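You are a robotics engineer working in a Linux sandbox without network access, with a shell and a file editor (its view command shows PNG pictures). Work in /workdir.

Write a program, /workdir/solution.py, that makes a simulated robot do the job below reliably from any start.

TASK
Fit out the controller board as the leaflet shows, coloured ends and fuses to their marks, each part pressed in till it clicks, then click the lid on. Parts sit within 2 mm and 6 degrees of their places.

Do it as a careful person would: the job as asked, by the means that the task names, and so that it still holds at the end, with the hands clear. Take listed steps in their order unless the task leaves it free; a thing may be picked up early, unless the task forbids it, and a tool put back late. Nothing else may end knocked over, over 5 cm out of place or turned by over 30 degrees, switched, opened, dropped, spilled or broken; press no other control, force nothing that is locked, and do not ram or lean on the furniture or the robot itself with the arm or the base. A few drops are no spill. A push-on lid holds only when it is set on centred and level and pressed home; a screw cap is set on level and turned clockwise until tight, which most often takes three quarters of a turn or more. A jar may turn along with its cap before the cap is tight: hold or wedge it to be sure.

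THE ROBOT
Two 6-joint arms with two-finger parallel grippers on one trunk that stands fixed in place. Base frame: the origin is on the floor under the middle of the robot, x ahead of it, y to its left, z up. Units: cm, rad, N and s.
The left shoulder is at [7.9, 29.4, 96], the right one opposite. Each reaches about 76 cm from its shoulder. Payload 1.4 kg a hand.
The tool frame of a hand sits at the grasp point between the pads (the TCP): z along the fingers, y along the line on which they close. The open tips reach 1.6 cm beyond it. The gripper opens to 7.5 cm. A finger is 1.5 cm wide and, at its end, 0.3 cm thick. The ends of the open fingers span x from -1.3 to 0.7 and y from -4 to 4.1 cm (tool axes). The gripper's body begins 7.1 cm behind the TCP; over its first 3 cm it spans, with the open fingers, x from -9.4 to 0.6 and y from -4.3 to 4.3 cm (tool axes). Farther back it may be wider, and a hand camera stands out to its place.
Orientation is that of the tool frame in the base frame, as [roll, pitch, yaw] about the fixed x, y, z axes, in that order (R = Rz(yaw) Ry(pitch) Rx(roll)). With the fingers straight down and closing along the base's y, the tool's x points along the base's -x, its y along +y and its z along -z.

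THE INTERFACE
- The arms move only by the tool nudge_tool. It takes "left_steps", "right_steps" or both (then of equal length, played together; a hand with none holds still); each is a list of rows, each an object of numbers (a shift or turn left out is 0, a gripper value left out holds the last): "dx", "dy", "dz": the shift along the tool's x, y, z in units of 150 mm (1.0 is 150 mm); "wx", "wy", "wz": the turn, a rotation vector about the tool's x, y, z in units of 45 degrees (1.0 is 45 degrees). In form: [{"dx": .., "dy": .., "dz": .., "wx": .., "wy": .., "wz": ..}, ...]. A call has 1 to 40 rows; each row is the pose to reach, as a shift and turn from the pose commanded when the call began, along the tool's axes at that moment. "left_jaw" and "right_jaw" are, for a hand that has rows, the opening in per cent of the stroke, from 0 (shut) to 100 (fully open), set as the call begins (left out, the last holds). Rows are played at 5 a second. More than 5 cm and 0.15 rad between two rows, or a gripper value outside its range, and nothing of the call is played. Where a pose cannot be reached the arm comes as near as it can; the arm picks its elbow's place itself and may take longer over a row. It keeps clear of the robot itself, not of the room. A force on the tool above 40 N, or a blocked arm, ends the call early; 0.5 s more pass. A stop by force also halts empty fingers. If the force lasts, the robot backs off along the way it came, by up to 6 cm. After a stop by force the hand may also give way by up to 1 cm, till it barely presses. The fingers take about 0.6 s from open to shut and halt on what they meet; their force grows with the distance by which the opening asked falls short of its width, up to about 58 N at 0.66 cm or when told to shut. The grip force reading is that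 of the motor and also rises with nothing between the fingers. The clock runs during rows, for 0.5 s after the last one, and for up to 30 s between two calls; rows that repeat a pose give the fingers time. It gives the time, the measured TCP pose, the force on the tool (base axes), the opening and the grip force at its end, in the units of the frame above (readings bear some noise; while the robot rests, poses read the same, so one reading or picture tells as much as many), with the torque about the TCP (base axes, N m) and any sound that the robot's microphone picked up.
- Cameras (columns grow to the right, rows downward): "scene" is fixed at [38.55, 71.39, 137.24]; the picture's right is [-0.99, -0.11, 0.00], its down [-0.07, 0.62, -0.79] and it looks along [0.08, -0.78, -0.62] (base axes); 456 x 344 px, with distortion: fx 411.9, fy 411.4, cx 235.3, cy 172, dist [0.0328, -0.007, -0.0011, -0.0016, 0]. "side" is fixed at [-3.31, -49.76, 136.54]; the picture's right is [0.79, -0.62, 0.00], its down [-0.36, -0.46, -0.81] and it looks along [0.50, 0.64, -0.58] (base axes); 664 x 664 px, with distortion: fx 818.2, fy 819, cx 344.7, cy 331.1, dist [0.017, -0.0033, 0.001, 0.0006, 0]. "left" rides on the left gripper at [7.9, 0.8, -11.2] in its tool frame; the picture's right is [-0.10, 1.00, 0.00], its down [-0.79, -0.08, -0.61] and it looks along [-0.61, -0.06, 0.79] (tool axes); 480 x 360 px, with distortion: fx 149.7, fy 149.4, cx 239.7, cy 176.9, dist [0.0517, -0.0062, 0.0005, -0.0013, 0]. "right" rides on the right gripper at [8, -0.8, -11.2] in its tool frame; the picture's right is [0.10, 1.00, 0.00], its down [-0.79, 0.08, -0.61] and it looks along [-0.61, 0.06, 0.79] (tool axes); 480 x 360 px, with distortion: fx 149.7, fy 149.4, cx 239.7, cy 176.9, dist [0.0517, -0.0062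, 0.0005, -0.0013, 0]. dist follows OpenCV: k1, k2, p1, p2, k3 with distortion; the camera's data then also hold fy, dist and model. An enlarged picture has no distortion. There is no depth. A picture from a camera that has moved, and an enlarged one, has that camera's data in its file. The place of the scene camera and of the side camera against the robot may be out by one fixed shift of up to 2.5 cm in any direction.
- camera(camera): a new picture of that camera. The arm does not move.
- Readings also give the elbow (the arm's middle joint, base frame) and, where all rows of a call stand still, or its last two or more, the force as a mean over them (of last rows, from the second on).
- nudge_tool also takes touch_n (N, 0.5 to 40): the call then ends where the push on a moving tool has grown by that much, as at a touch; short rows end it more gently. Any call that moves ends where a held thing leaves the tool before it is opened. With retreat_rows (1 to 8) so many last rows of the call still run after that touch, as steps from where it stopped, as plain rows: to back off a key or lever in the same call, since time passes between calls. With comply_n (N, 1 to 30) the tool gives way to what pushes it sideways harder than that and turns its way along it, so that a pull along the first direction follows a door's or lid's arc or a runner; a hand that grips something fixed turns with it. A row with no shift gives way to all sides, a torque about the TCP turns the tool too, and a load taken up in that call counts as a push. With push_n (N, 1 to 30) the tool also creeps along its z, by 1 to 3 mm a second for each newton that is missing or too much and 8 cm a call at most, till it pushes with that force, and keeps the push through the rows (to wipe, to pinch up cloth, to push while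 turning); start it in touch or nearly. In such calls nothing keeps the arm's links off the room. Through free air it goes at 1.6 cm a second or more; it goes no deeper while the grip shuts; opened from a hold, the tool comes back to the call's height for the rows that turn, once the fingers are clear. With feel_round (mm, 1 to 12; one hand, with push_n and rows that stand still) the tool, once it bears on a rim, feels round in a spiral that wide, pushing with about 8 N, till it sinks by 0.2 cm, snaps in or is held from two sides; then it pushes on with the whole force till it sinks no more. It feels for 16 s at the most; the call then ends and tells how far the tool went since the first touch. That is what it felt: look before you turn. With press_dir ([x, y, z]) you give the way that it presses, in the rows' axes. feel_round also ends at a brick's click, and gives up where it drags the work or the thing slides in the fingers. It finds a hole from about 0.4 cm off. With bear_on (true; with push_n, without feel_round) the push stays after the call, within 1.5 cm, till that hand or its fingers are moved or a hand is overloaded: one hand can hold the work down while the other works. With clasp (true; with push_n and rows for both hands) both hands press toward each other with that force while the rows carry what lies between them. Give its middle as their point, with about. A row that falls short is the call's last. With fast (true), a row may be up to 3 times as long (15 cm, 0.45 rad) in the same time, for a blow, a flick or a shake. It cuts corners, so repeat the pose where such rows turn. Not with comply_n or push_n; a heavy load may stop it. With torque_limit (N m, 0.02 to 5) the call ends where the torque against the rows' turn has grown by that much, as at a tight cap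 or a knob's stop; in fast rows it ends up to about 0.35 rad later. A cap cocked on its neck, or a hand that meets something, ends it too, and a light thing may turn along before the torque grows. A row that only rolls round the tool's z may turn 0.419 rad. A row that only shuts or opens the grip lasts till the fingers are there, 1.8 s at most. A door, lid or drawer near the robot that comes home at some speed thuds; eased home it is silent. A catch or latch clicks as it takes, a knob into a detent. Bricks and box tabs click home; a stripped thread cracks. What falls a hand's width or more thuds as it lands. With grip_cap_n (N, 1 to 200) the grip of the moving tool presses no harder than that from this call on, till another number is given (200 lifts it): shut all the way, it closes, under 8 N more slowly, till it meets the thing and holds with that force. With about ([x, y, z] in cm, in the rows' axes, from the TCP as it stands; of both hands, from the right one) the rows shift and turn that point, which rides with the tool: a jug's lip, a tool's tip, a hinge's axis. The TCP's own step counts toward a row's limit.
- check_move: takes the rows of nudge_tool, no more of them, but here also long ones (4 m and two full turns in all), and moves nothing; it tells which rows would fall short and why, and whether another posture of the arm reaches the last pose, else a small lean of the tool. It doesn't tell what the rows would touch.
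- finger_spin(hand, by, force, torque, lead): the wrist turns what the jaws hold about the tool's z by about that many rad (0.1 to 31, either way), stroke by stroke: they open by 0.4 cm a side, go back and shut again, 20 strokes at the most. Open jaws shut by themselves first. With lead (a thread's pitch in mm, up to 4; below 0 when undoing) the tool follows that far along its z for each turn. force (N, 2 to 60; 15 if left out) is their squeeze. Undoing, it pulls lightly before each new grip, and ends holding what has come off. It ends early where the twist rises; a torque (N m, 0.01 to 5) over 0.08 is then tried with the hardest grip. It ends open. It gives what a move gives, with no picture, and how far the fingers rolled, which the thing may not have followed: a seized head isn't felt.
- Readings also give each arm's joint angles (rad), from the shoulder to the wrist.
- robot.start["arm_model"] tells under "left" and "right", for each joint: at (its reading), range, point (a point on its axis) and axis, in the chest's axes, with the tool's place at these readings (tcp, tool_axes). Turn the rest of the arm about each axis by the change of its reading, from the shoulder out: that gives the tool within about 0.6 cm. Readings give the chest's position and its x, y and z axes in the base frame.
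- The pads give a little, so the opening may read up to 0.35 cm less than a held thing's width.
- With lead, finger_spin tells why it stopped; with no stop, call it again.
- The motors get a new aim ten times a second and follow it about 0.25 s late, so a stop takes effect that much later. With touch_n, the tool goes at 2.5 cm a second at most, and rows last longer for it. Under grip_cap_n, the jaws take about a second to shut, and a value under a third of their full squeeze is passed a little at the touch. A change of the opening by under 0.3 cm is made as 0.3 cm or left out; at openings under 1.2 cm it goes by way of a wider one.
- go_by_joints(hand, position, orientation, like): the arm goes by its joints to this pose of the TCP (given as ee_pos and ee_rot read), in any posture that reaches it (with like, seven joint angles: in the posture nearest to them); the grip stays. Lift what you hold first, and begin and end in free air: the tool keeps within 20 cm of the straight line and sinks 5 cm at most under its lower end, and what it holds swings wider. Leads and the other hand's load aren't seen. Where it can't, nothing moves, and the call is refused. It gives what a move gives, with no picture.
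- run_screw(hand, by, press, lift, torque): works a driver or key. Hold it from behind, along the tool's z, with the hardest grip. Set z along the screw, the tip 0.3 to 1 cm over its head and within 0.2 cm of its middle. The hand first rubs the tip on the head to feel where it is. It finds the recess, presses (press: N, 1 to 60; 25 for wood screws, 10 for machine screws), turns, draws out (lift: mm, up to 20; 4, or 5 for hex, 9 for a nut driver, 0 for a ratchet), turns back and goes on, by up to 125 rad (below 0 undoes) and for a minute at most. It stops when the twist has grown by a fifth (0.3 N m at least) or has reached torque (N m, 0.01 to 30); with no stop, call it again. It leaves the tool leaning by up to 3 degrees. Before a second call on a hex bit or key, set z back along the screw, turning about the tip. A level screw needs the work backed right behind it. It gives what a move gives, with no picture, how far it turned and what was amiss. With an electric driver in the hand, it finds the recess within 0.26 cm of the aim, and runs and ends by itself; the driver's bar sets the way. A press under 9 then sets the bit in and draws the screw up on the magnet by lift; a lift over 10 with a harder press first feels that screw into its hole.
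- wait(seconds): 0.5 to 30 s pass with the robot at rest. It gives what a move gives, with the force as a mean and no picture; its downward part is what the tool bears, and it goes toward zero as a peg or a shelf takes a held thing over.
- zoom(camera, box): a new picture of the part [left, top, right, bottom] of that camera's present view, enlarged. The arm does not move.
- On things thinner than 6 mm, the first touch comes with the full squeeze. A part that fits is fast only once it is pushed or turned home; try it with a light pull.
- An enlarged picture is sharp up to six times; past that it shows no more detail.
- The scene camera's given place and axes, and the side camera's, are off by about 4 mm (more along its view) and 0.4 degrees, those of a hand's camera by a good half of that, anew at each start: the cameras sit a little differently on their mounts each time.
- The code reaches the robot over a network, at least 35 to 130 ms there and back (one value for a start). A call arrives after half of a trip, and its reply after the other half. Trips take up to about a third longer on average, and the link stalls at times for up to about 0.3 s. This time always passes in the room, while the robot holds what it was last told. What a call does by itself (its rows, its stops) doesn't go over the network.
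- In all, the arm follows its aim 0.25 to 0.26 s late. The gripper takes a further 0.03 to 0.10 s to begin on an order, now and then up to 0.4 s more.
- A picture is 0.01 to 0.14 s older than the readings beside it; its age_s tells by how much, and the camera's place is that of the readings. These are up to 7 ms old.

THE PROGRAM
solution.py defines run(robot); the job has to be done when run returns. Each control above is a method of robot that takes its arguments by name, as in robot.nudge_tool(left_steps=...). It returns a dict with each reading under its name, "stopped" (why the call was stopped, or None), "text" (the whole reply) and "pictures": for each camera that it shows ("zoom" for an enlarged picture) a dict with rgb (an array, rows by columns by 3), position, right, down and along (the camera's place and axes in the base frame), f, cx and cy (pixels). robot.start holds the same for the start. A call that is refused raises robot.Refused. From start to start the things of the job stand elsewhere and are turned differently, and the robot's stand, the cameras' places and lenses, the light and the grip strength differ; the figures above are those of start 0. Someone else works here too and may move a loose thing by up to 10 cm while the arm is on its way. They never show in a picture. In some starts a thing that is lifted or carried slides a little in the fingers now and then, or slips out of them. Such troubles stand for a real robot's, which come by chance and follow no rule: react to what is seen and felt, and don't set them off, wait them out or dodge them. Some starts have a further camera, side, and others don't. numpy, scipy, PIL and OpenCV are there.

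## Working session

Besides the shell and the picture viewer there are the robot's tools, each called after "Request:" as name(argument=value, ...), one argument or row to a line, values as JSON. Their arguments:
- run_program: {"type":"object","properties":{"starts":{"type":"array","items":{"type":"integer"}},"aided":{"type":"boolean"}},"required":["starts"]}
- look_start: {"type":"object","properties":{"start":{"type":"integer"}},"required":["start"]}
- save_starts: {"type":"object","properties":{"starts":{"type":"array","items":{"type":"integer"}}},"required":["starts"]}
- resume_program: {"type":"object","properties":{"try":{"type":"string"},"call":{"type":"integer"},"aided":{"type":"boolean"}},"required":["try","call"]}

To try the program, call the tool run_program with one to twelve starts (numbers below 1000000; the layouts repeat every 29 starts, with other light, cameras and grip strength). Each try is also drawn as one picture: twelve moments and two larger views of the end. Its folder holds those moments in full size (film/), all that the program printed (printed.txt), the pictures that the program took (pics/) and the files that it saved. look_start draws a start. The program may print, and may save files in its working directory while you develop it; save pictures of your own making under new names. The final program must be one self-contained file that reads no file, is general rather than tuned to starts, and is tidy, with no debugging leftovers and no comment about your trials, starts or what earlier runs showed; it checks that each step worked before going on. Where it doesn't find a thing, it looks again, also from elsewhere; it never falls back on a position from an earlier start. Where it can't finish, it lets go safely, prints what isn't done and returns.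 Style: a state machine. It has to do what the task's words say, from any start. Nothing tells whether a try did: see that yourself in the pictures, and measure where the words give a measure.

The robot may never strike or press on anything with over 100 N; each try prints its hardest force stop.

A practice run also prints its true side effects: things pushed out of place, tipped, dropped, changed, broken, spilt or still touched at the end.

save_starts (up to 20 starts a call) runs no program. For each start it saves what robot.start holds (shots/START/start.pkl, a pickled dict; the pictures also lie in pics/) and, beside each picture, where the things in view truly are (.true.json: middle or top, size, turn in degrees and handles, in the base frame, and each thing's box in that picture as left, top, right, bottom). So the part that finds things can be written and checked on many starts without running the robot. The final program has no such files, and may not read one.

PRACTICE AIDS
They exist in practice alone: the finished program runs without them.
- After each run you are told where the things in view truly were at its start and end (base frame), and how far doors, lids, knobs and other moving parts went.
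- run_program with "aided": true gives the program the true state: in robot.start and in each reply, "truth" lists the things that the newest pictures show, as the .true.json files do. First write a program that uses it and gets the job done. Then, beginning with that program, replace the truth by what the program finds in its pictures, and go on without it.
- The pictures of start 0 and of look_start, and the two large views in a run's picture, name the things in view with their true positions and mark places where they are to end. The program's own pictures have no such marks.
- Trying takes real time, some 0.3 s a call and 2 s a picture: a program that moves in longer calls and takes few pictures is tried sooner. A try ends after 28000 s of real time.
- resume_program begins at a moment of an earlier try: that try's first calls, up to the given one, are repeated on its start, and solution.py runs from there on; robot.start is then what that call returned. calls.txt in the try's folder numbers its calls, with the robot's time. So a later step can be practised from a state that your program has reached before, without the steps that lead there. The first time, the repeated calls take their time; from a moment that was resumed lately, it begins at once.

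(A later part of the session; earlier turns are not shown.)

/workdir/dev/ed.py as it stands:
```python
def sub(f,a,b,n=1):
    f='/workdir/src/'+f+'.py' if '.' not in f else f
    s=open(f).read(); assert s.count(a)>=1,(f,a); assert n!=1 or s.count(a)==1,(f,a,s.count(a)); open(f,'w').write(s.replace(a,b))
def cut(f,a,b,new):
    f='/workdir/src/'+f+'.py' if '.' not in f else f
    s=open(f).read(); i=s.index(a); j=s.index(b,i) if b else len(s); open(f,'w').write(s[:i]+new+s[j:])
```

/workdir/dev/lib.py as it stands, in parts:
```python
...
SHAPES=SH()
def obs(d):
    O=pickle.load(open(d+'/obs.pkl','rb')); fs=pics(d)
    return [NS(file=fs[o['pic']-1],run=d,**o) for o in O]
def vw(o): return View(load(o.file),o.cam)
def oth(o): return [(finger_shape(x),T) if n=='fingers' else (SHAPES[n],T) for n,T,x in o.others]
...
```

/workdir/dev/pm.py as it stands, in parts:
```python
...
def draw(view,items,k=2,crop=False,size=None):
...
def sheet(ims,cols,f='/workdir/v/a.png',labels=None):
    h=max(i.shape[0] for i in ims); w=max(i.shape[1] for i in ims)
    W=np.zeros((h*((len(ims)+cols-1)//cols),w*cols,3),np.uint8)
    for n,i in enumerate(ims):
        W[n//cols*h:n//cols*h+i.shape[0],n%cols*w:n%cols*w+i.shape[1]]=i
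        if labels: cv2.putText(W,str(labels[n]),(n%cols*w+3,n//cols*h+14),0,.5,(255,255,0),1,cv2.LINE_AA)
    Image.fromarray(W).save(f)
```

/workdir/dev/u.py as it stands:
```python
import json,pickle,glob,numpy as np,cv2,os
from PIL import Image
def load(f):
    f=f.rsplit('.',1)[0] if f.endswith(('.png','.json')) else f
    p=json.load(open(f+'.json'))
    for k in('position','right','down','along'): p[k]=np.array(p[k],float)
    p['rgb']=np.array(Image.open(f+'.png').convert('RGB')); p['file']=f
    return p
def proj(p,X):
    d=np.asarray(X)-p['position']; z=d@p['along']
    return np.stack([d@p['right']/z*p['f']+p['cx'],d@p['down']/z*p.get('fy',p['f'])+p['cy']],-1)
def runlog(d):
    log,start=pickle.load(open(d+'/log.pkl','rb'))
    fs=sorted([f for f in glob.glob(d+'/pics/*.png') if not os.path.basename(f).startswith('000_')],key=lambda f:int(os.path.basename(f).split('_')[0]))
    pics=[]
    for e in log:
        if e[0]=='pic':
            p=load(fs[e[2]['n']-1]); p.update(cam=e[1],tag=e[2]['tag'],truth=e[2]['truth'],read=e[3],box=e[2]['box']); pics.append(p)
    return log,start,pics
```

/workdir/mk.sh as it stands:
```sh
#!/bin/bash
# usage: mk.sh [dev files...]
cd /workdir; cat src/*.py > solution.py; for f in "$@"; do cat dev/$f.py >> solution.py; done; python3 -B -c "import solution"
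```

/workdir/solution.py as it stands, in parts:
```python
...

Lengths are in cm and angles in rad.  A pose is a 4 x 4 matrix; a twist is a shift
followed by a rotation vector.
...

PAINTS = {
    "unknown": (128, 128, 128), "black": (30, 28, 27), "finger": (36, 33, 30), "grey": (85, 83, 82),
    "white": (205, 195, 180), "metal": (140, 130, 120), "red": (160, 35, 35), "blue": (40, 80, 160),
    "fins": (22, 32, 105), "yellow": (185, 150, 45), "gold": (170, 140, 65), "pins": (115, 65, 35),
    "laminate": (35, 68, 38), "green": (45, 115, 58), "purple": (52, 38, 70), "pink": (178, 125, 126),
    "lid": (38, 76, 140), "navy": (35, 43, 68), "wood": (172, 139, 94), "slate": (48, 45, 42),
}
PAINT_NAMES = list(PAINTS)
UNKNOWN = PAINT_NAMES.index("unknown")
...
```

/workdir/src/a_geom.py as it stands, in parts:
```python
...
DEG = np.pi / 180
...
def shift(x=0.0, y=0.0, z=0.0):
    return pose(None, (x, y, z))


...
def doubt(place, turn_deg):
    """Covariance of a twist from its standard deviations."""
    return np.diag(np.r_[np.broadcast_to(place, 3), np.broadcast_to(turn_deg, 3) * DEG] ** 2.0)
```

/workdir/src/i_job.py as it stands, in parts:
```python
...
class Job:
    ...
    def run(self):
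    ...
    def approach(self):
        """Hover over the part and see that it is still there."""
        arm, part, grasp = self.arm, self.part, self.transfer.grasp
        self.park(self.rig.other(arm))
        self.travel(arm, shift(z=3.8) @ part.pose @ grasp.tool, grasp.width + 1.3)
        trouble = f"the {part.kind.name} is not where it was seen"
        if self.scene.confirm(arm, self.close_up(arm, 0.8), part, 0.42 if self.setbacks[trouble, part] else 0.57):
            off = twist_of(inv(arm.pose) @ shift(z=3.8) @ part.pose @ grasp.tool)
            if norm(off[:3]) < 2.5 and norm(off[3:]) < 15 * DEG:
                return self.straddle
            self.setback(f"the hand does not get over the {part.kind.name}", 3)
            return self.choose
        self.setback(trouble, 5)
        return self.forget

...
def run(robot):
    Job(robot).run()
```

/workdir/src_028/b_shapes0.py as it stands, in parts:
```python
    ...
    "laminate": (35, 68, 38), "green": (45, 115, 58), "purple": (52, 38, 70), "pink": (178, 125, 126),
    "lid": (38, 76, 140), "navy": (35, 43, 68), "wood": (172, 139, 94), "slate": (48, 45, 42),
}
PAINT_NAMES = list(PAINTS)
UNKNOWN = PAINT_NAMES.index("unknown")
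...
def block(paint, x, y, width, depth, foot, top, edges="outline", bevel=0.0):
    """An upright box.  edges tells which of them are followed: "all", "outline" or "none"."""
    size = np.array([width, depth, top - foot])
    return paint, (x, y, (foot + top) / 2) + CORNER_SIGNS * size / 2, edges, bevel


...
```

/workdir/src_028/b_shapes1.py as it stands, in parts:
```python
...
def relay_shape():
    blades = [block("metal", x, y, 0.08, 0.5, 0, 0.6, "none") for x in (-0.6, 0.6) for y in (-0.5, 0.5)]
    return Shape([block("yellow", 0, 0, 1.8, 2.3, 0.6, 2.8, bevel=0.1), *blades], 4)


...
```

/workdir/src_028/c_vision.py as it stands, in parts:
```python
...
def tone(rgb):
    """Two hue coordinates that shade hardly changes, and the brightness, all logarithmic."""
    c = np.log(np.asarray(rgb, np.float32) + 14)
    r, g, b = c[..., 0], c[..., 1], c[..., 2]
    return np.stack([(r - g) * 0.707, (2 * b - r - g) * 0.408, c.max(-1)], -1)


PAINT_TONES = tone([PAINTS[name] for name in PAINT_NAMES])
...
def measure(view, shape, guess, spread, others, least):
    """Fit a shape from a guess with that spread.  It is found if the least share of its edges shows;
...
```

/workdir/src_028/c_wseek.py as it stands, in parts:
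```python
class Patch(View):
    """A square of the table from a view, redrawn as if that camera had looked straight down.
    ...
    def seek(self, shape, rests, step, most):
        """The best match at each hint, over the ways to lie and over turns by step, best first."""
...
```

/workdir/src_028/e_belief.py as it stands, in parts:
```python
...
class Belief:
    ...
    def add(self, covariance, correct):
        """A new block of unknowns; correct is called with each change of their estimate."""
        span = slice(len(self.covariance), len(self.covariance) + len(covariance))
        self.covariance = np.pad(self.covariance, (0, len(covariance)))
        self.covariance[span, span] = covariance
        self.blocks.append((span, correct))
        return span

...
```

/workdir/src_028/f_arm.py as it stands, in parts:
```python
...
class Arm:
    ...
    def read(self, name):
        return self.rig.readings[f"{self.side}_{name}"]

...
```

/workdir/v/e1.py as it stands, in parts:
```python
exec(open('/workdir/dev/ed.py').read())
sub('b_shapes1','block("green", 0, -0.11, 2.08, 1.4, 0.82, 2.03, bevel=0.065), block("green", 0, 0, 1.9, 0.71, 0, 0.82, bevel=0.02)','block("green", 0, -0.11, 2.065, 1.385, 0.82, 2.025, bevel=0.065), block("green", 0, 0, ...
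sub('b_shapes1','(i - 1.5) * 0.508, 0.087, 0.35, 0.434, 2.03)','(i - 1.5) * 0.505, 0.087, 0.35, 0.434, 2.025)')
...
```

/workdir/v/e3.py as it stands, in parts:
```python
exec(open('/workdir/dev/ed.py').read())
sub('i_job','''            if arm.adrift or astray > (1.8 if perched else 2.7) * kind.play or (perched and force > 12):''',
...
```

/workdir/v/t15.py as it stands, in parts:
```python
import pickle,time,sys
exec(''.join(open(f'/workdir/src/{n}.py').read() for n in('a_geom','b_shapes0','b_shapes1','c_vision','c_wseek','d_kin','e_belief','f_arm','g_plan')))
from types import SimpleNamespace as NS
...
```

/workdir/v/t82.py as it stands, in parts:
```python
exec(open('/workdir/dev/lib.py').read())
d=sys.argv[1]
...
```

View /workdir/v/a.png

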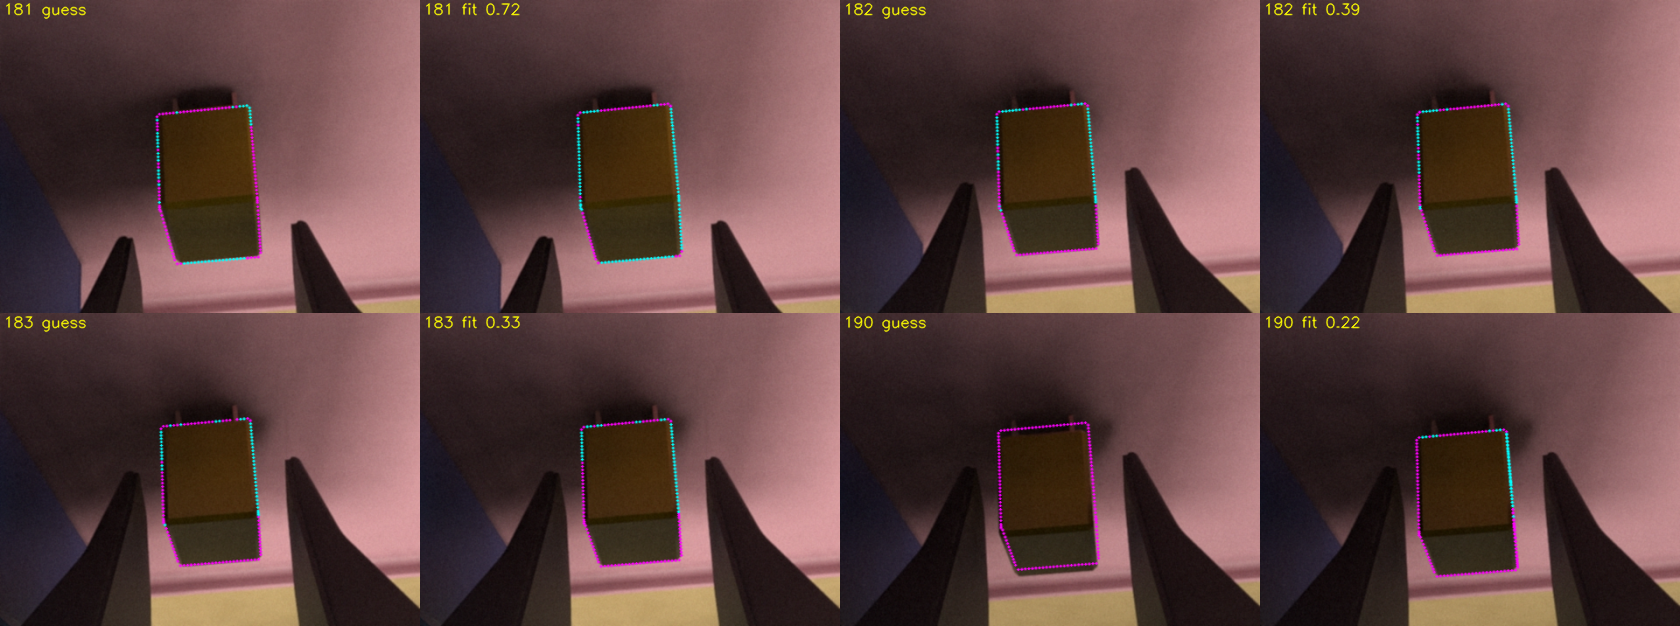

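```bash
cd /workdir && cat > v/t85.py <<'E'
exec(open('/workdir/dev/lib.py').read())
import random
from multiprocessing import Pool
O=[]
for d in sorted(glob.glob('runs/028_*')+glob.glob('runs/03[12]_*')):
    O+=[o for o in obs(d) if o.name=='relay' and (o.found or o.state in('straddle','press','align','take'))]
seen=set();P=[]
for o in O:
    if (o.run,o.pic) not in seen: seen.add((o.run,o.pic)); P.append(o)
O=P; print(len(O))
Y=PAINT_NAMES.index('yellow')
C=[(185,150,45),(150,118,38),(125,98,32),(105,80,25)]
def f(o):
    v=vw(o); ot=oth(o); r=[]
    for c in C:
        PAINT_TONES[Y]=tone(c)
        m=measure(v,SHAPES['relay'],o.guess,o.spread+doubt(0.1,1),ot,0.35); r.append(m.share)
    return r
with Pool(2) as p: R=np.array(p.map(f,O))
for st in sorted(set(o.state for o in O)):
    k=np.array([o.state==st for o in O]); print(st,k.sum(),'min',R[k].min(0),'p10',np.percentile(R[k],10,axis=0),'med',np.median(R[k],0))
E
time OMP_NUM_THREADS=1 python3 v/t85.py
```

```text
831
align 111 min [0.57 0.59 0.59 0.56] p10 [0.73 0.75 0.77 0.76] med [0.86 0.84 0.84 0.83]
approach 59 min [0.76 0.74 0.72 0.71] p10 [0.85 0.82 0.77 0.74] med [0.94 0.89 0.85 0.82]
inspect 56 min [0.7  0.7  0.68 0.68] p10 [0.85 0.82 0.77 0.75] med [0.94 0.92 0.89 0.86]
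press 292 min [0.58 0.59 0.53 0.52] p10 [0.7  0.71 0.7  0.68] med [0.85 0.84 0.83 0.81]
search 40 min [0.75 0.78 0.77 0.72] p10 [0.94 0.92 0.87 0.84] med [1.   0.95 0.91 0.88]
set_down 20 min [0.51 0.67 0.69 0.69] p10 [0.58 0.75 0.8  0.81] med [0.63 0.81 0.84 0.84]
straddle 197 min [0.28 0.53 0.66 0.66] p10 [0.52 0.68 0.73 0.72] med [0.79 0.81 0.81 0.8 ]
take 56 min [0.57 0.65 0.64 0.64] p10 [0.61 0.77 0.76 0.76] med [0.74 0.81 0.82 0.82]
real	1m34.587s
user	2m58.833s
sys	0m0.512s
```

```bash
cd /workdir && cat > v/t86.py <<'E'
exec(open('/workdir/dev/lib.py').read())
O=[]
for d in sorted(sum([glob.glob('runs/%s_*'%a) for a in sys.argv[1:]],[])): O+=obs(d)
B={}
for o in O:
    k=(o.run,o.pic,o.name)
    if k not in B or o.share>B[k].share: B[k]=o
G=collections.defaultdict(list)
for o in B.values(): G[o.name,o.state].append(o)
for k in sorted(G):
    g=sorted(G[k],key=lambda o:o.share); s=np.array([o.share for o in g])
    lo=[o for o in g if 0.2<o.share<0.5 or (o.share>0.2 and o.count<22)]
    if lo: print(*k,len(g),'p5 %.2f'%np.percentile(s,5),len(lo),' '.join('%s:%d=%.2f/%d'%(o.run[14:],o.pic,o.share,o.count) for o in lo[:6]))
E
python3 v/t86.py 027 028 031 032
cat > v/t87.py <<'E'
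exec(open('/workdir/dev/lib.py').read())
O=[]
for d in sorted(glob.glob('runs/028_*')+glob.glob('runs/03[12]_*')):
    O+=[o for o in obs(d) if o.name=='relay' and o.found and o.state=='search']
Y=PAINT_NAMES.index('yellow'); R=[]
for o in O:
    v=vw(o); T=o.cam@o.T; r=[]
    for c in [(185,150,45),(145,114,37)]:
        PAINT_TONES[Y]=tone(c)
        p=Patch(v,T[:3,3]+(0,0,1.3),4.0,0.07,oth(o)); m=p.seek(SHAPES['relay'],[shift(z=T[2,3])],30*DEG,2); r.append(m[0].share)
    R.append(r)
print(np.percentile(R,[0,10,50,100],axis=0))
E
python3 v/t87.py
```

```text
blue fuse align 114 p5 0.64 1 218:145=0.56/19
blue fuse take 47 p5 0.52 2 212:151=0.43/16 225:156=0.56/18
board align 1422 p5 0.62 5 228:69=0.47/213 199:69=0.47/205 164:216=0.48/86 199:68=0.48/198 164:219=0.49/92
board inspect 517 p5 0.63 5 206:238=0.26/66 157:214=0.45/109 217:203=0.46/104 215:214=0.48/106 186:197=0.48/122
board press 2960 p5 0.57 52 228:74=0.32/131 200:160=0.35/110 132:204=0.36/68 228:73=0.36/146 132:203=0.36/69 132:201=0.37/71
board sight 632 p5 0.70 11 171:93=0.26/43 171:99=0.28/63 171:86=0.28/179 206:254=0.37/195 206:259=0.37/196 171:97=0.40/149
lid approach 85 p5 0.53 4 206:239=0.44/79 177:232=0.46/82 177:242=0.46/90 206:249=0.49/103
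lid take 80 p5 0.62 1 183:224=0.49/104
motor driver align 653 p5 0.59 1 213:170=0.50/77
motor driver press 1310 p5 0.52 46 171:84=0.37/30 171:80=0.40/32 171:85=0.40/32 171:83=0.40/32 226:81=0.40/60 171:78=0.41/33
motor driver regrip 2 p5 0.18 1 171:76=0.33/40
radio module approach 56 p5 0.66 1 222:180=0.22/77
radio module search 85 p5 0.02 3 185:316=0.21/54 185:496=0.24/59 142:34=0.30/36
red fuse press 257 p5 0.66 1 206:165=0.62/21
relay set_down 28 p5 0.53 1 132:214=0.47/43
relay straddle 265 p5 0.45 22 227:190=0.22/28 229:193=0.30/43 227:183=0.33/43 206:221=0.36/47 229:192=0.37/48 171:206=0.38/49
[[0.43 0.43]
 [0.46 0.47]
 [0.55 0.56]
 [0.67 0.68]]
```

```bash
cd /workdir && python3 - <<'E'
exec(open('dev/ed.py').read())
sub('b_shapes0','''"wood": (172, 139, 94), "slate": (48, 45, 42),
''','''"wood": (172, 139, 94), "slate": (48, 45, 42),
    "ochre": (145, 114, 37),
''')
sub('b_shapes1','''block("yellow", 0, 0, 1.8, 2.3''','''block("ochre", 0, 0, 1.8, 2.3''')
E
cat > v/t88.py <<'E'
exec(open('/workdir/dev/lib.py').read())
ims=[];L=[]
for a in sys.argv[1:]:
    r,s,p,n=a.split(':'); 
    o=[o for o in obs('runs/%s_start%s'%(r,s)) if o.pic==int(p) and o.name.startswith(n)][0]
    ims.append(draw(vw(o),[(SHAPES[o.name],o.T,oth(o))],k=1,size=520)); L.append('%s %.2f/%d'%(a,o.share,o.count))
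sheet(ims,3,labels=L)
E
python3 v/t88.py 032:228:74:board 028:200:160:board 032:226:81:motor 031:212:151:blue 028:206:239:lid 028:206:254:board
```

```text
(no output)
```

View /workdir/v/a.png

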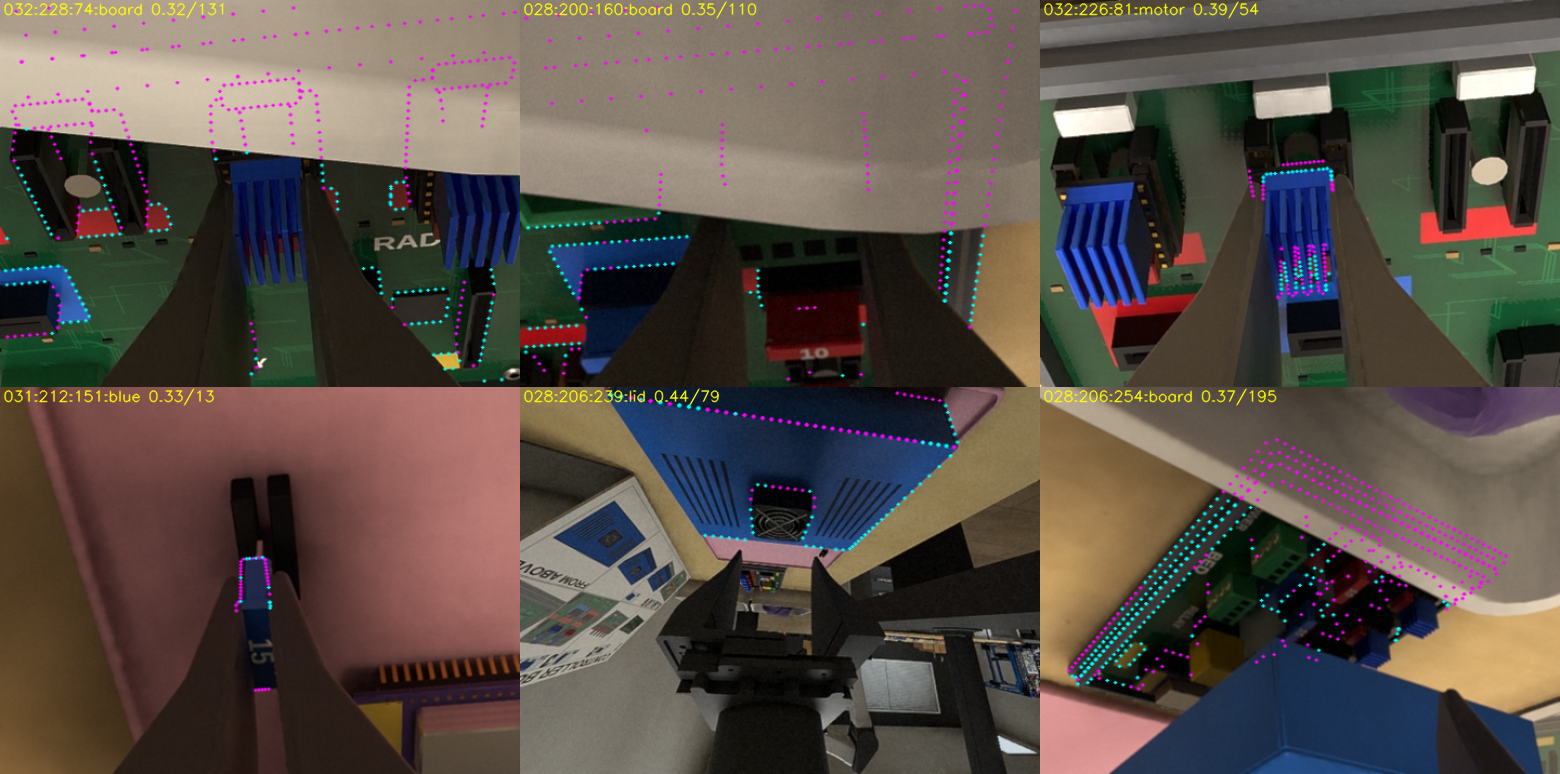

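```bash
cd /workdir && python3 - <<'E'
exec(open('dev/ed.py').read())
cut('b_shapes0','PAINTS = {','PAINT_NAMES =','''PAINTS = {
    "unknown": (128, 128, 128), "black": (30, 28, 27), "finger": (36, 33, 30), "grey": (85, 83, 82), "slate": (48, 45, 42),
    "white": (205, 195, 180), "metal": (140, 130, 120), "red": (160, 35, 35), "pink": (178, 125, 126),
    "blue": (40, 80, 160), "fins": (22, 32, 105), "lid": (38, 76, 140), "navy": (35, 43, 68),
    "yellow": (185, 150, 45), "ochre": (145, 114, 37), "gold": (170, 140, 65), "pins": (115, 65, 35),
    "laminate": (35, 68, 38), "green": (45, 115, 58), "purple": (52, 38, 70), "wood": (172, 139, 94),
}
''')
sub('a_geom','''Lengths are in cm and angles in rad.''','''The hand cameras match the edges of box models against their pictures, and one Kalman filter
turns that into the poses of the things and the errors of the arms.  Job, at the end of the
file, is the state machine.

Lengths are in cm and angles in rad.''')
E
./mk.sh && python3 -c "import solution" && head -24 solution.py && grep -n "#" solution.py | cut -c1-120; grep -n "print\|open(\|pickle" solution.py; rm -rf src_033; cp -r src src_033; md5sum solution.py
```

```text
"""Fit out the controller board: drivers, fuses, terminal blocks, relay, radio, then the lid.

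The hand cameras match the edges of box models against their pictures, and one Kalman filter
turns that into the poses of the things and the errors of the arms.  Job, at the end of the
file, is the state machine.

Lengths are in cm and angles in rad.  A pose is a 4 x 4 matrix; a twist is a shift
followed by a rotation vector.
"""
import collections
import contextlib
import itertools

import cv2
import numpy as np
from scipy.spatial.transform import Rotation

DEG = np.pi / 180
inv = np.linalg.inv
norm = np.linalg.norm


# ----------------------------------------------------------------------------- geometry

23:# ----------------------------------------------------------------------------- geometry
96:# ----------------------------------------------------------------------------- shapes
171:# Every thing's origin is under its middle.  Its front (red end, screws, gold end) is -y.
264:# ----------------------------------------------------------------------------- vision
565:# ----------------------------------------------------------------------------- kinematics
671:# ----------------------------------------------------------------------------- belief
774:# ----------------------------------------------------------------------------- arms
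1011:# ----------------------------------------------------------------------------- planning
1221:# ----------------------------------------------------------------------------- scene
1328:# ----------------------------------------------------------------------------- the job
1363:    # ---- moves and looks that the states share
1520:    # ---- the states
123:    """A printed rectangle."""
1358:                print(f"Stopped: {reason}.")
1361:        print("Not fitted: " + ", ".join(undone) if undone else "All parts and the lid have clicked in.")
1718:                print(f"Stopped: the {kind.name} is jammed in the board.")
bb005d84e6a0a93efaabcfc5af7fbdf3  solution.py
```

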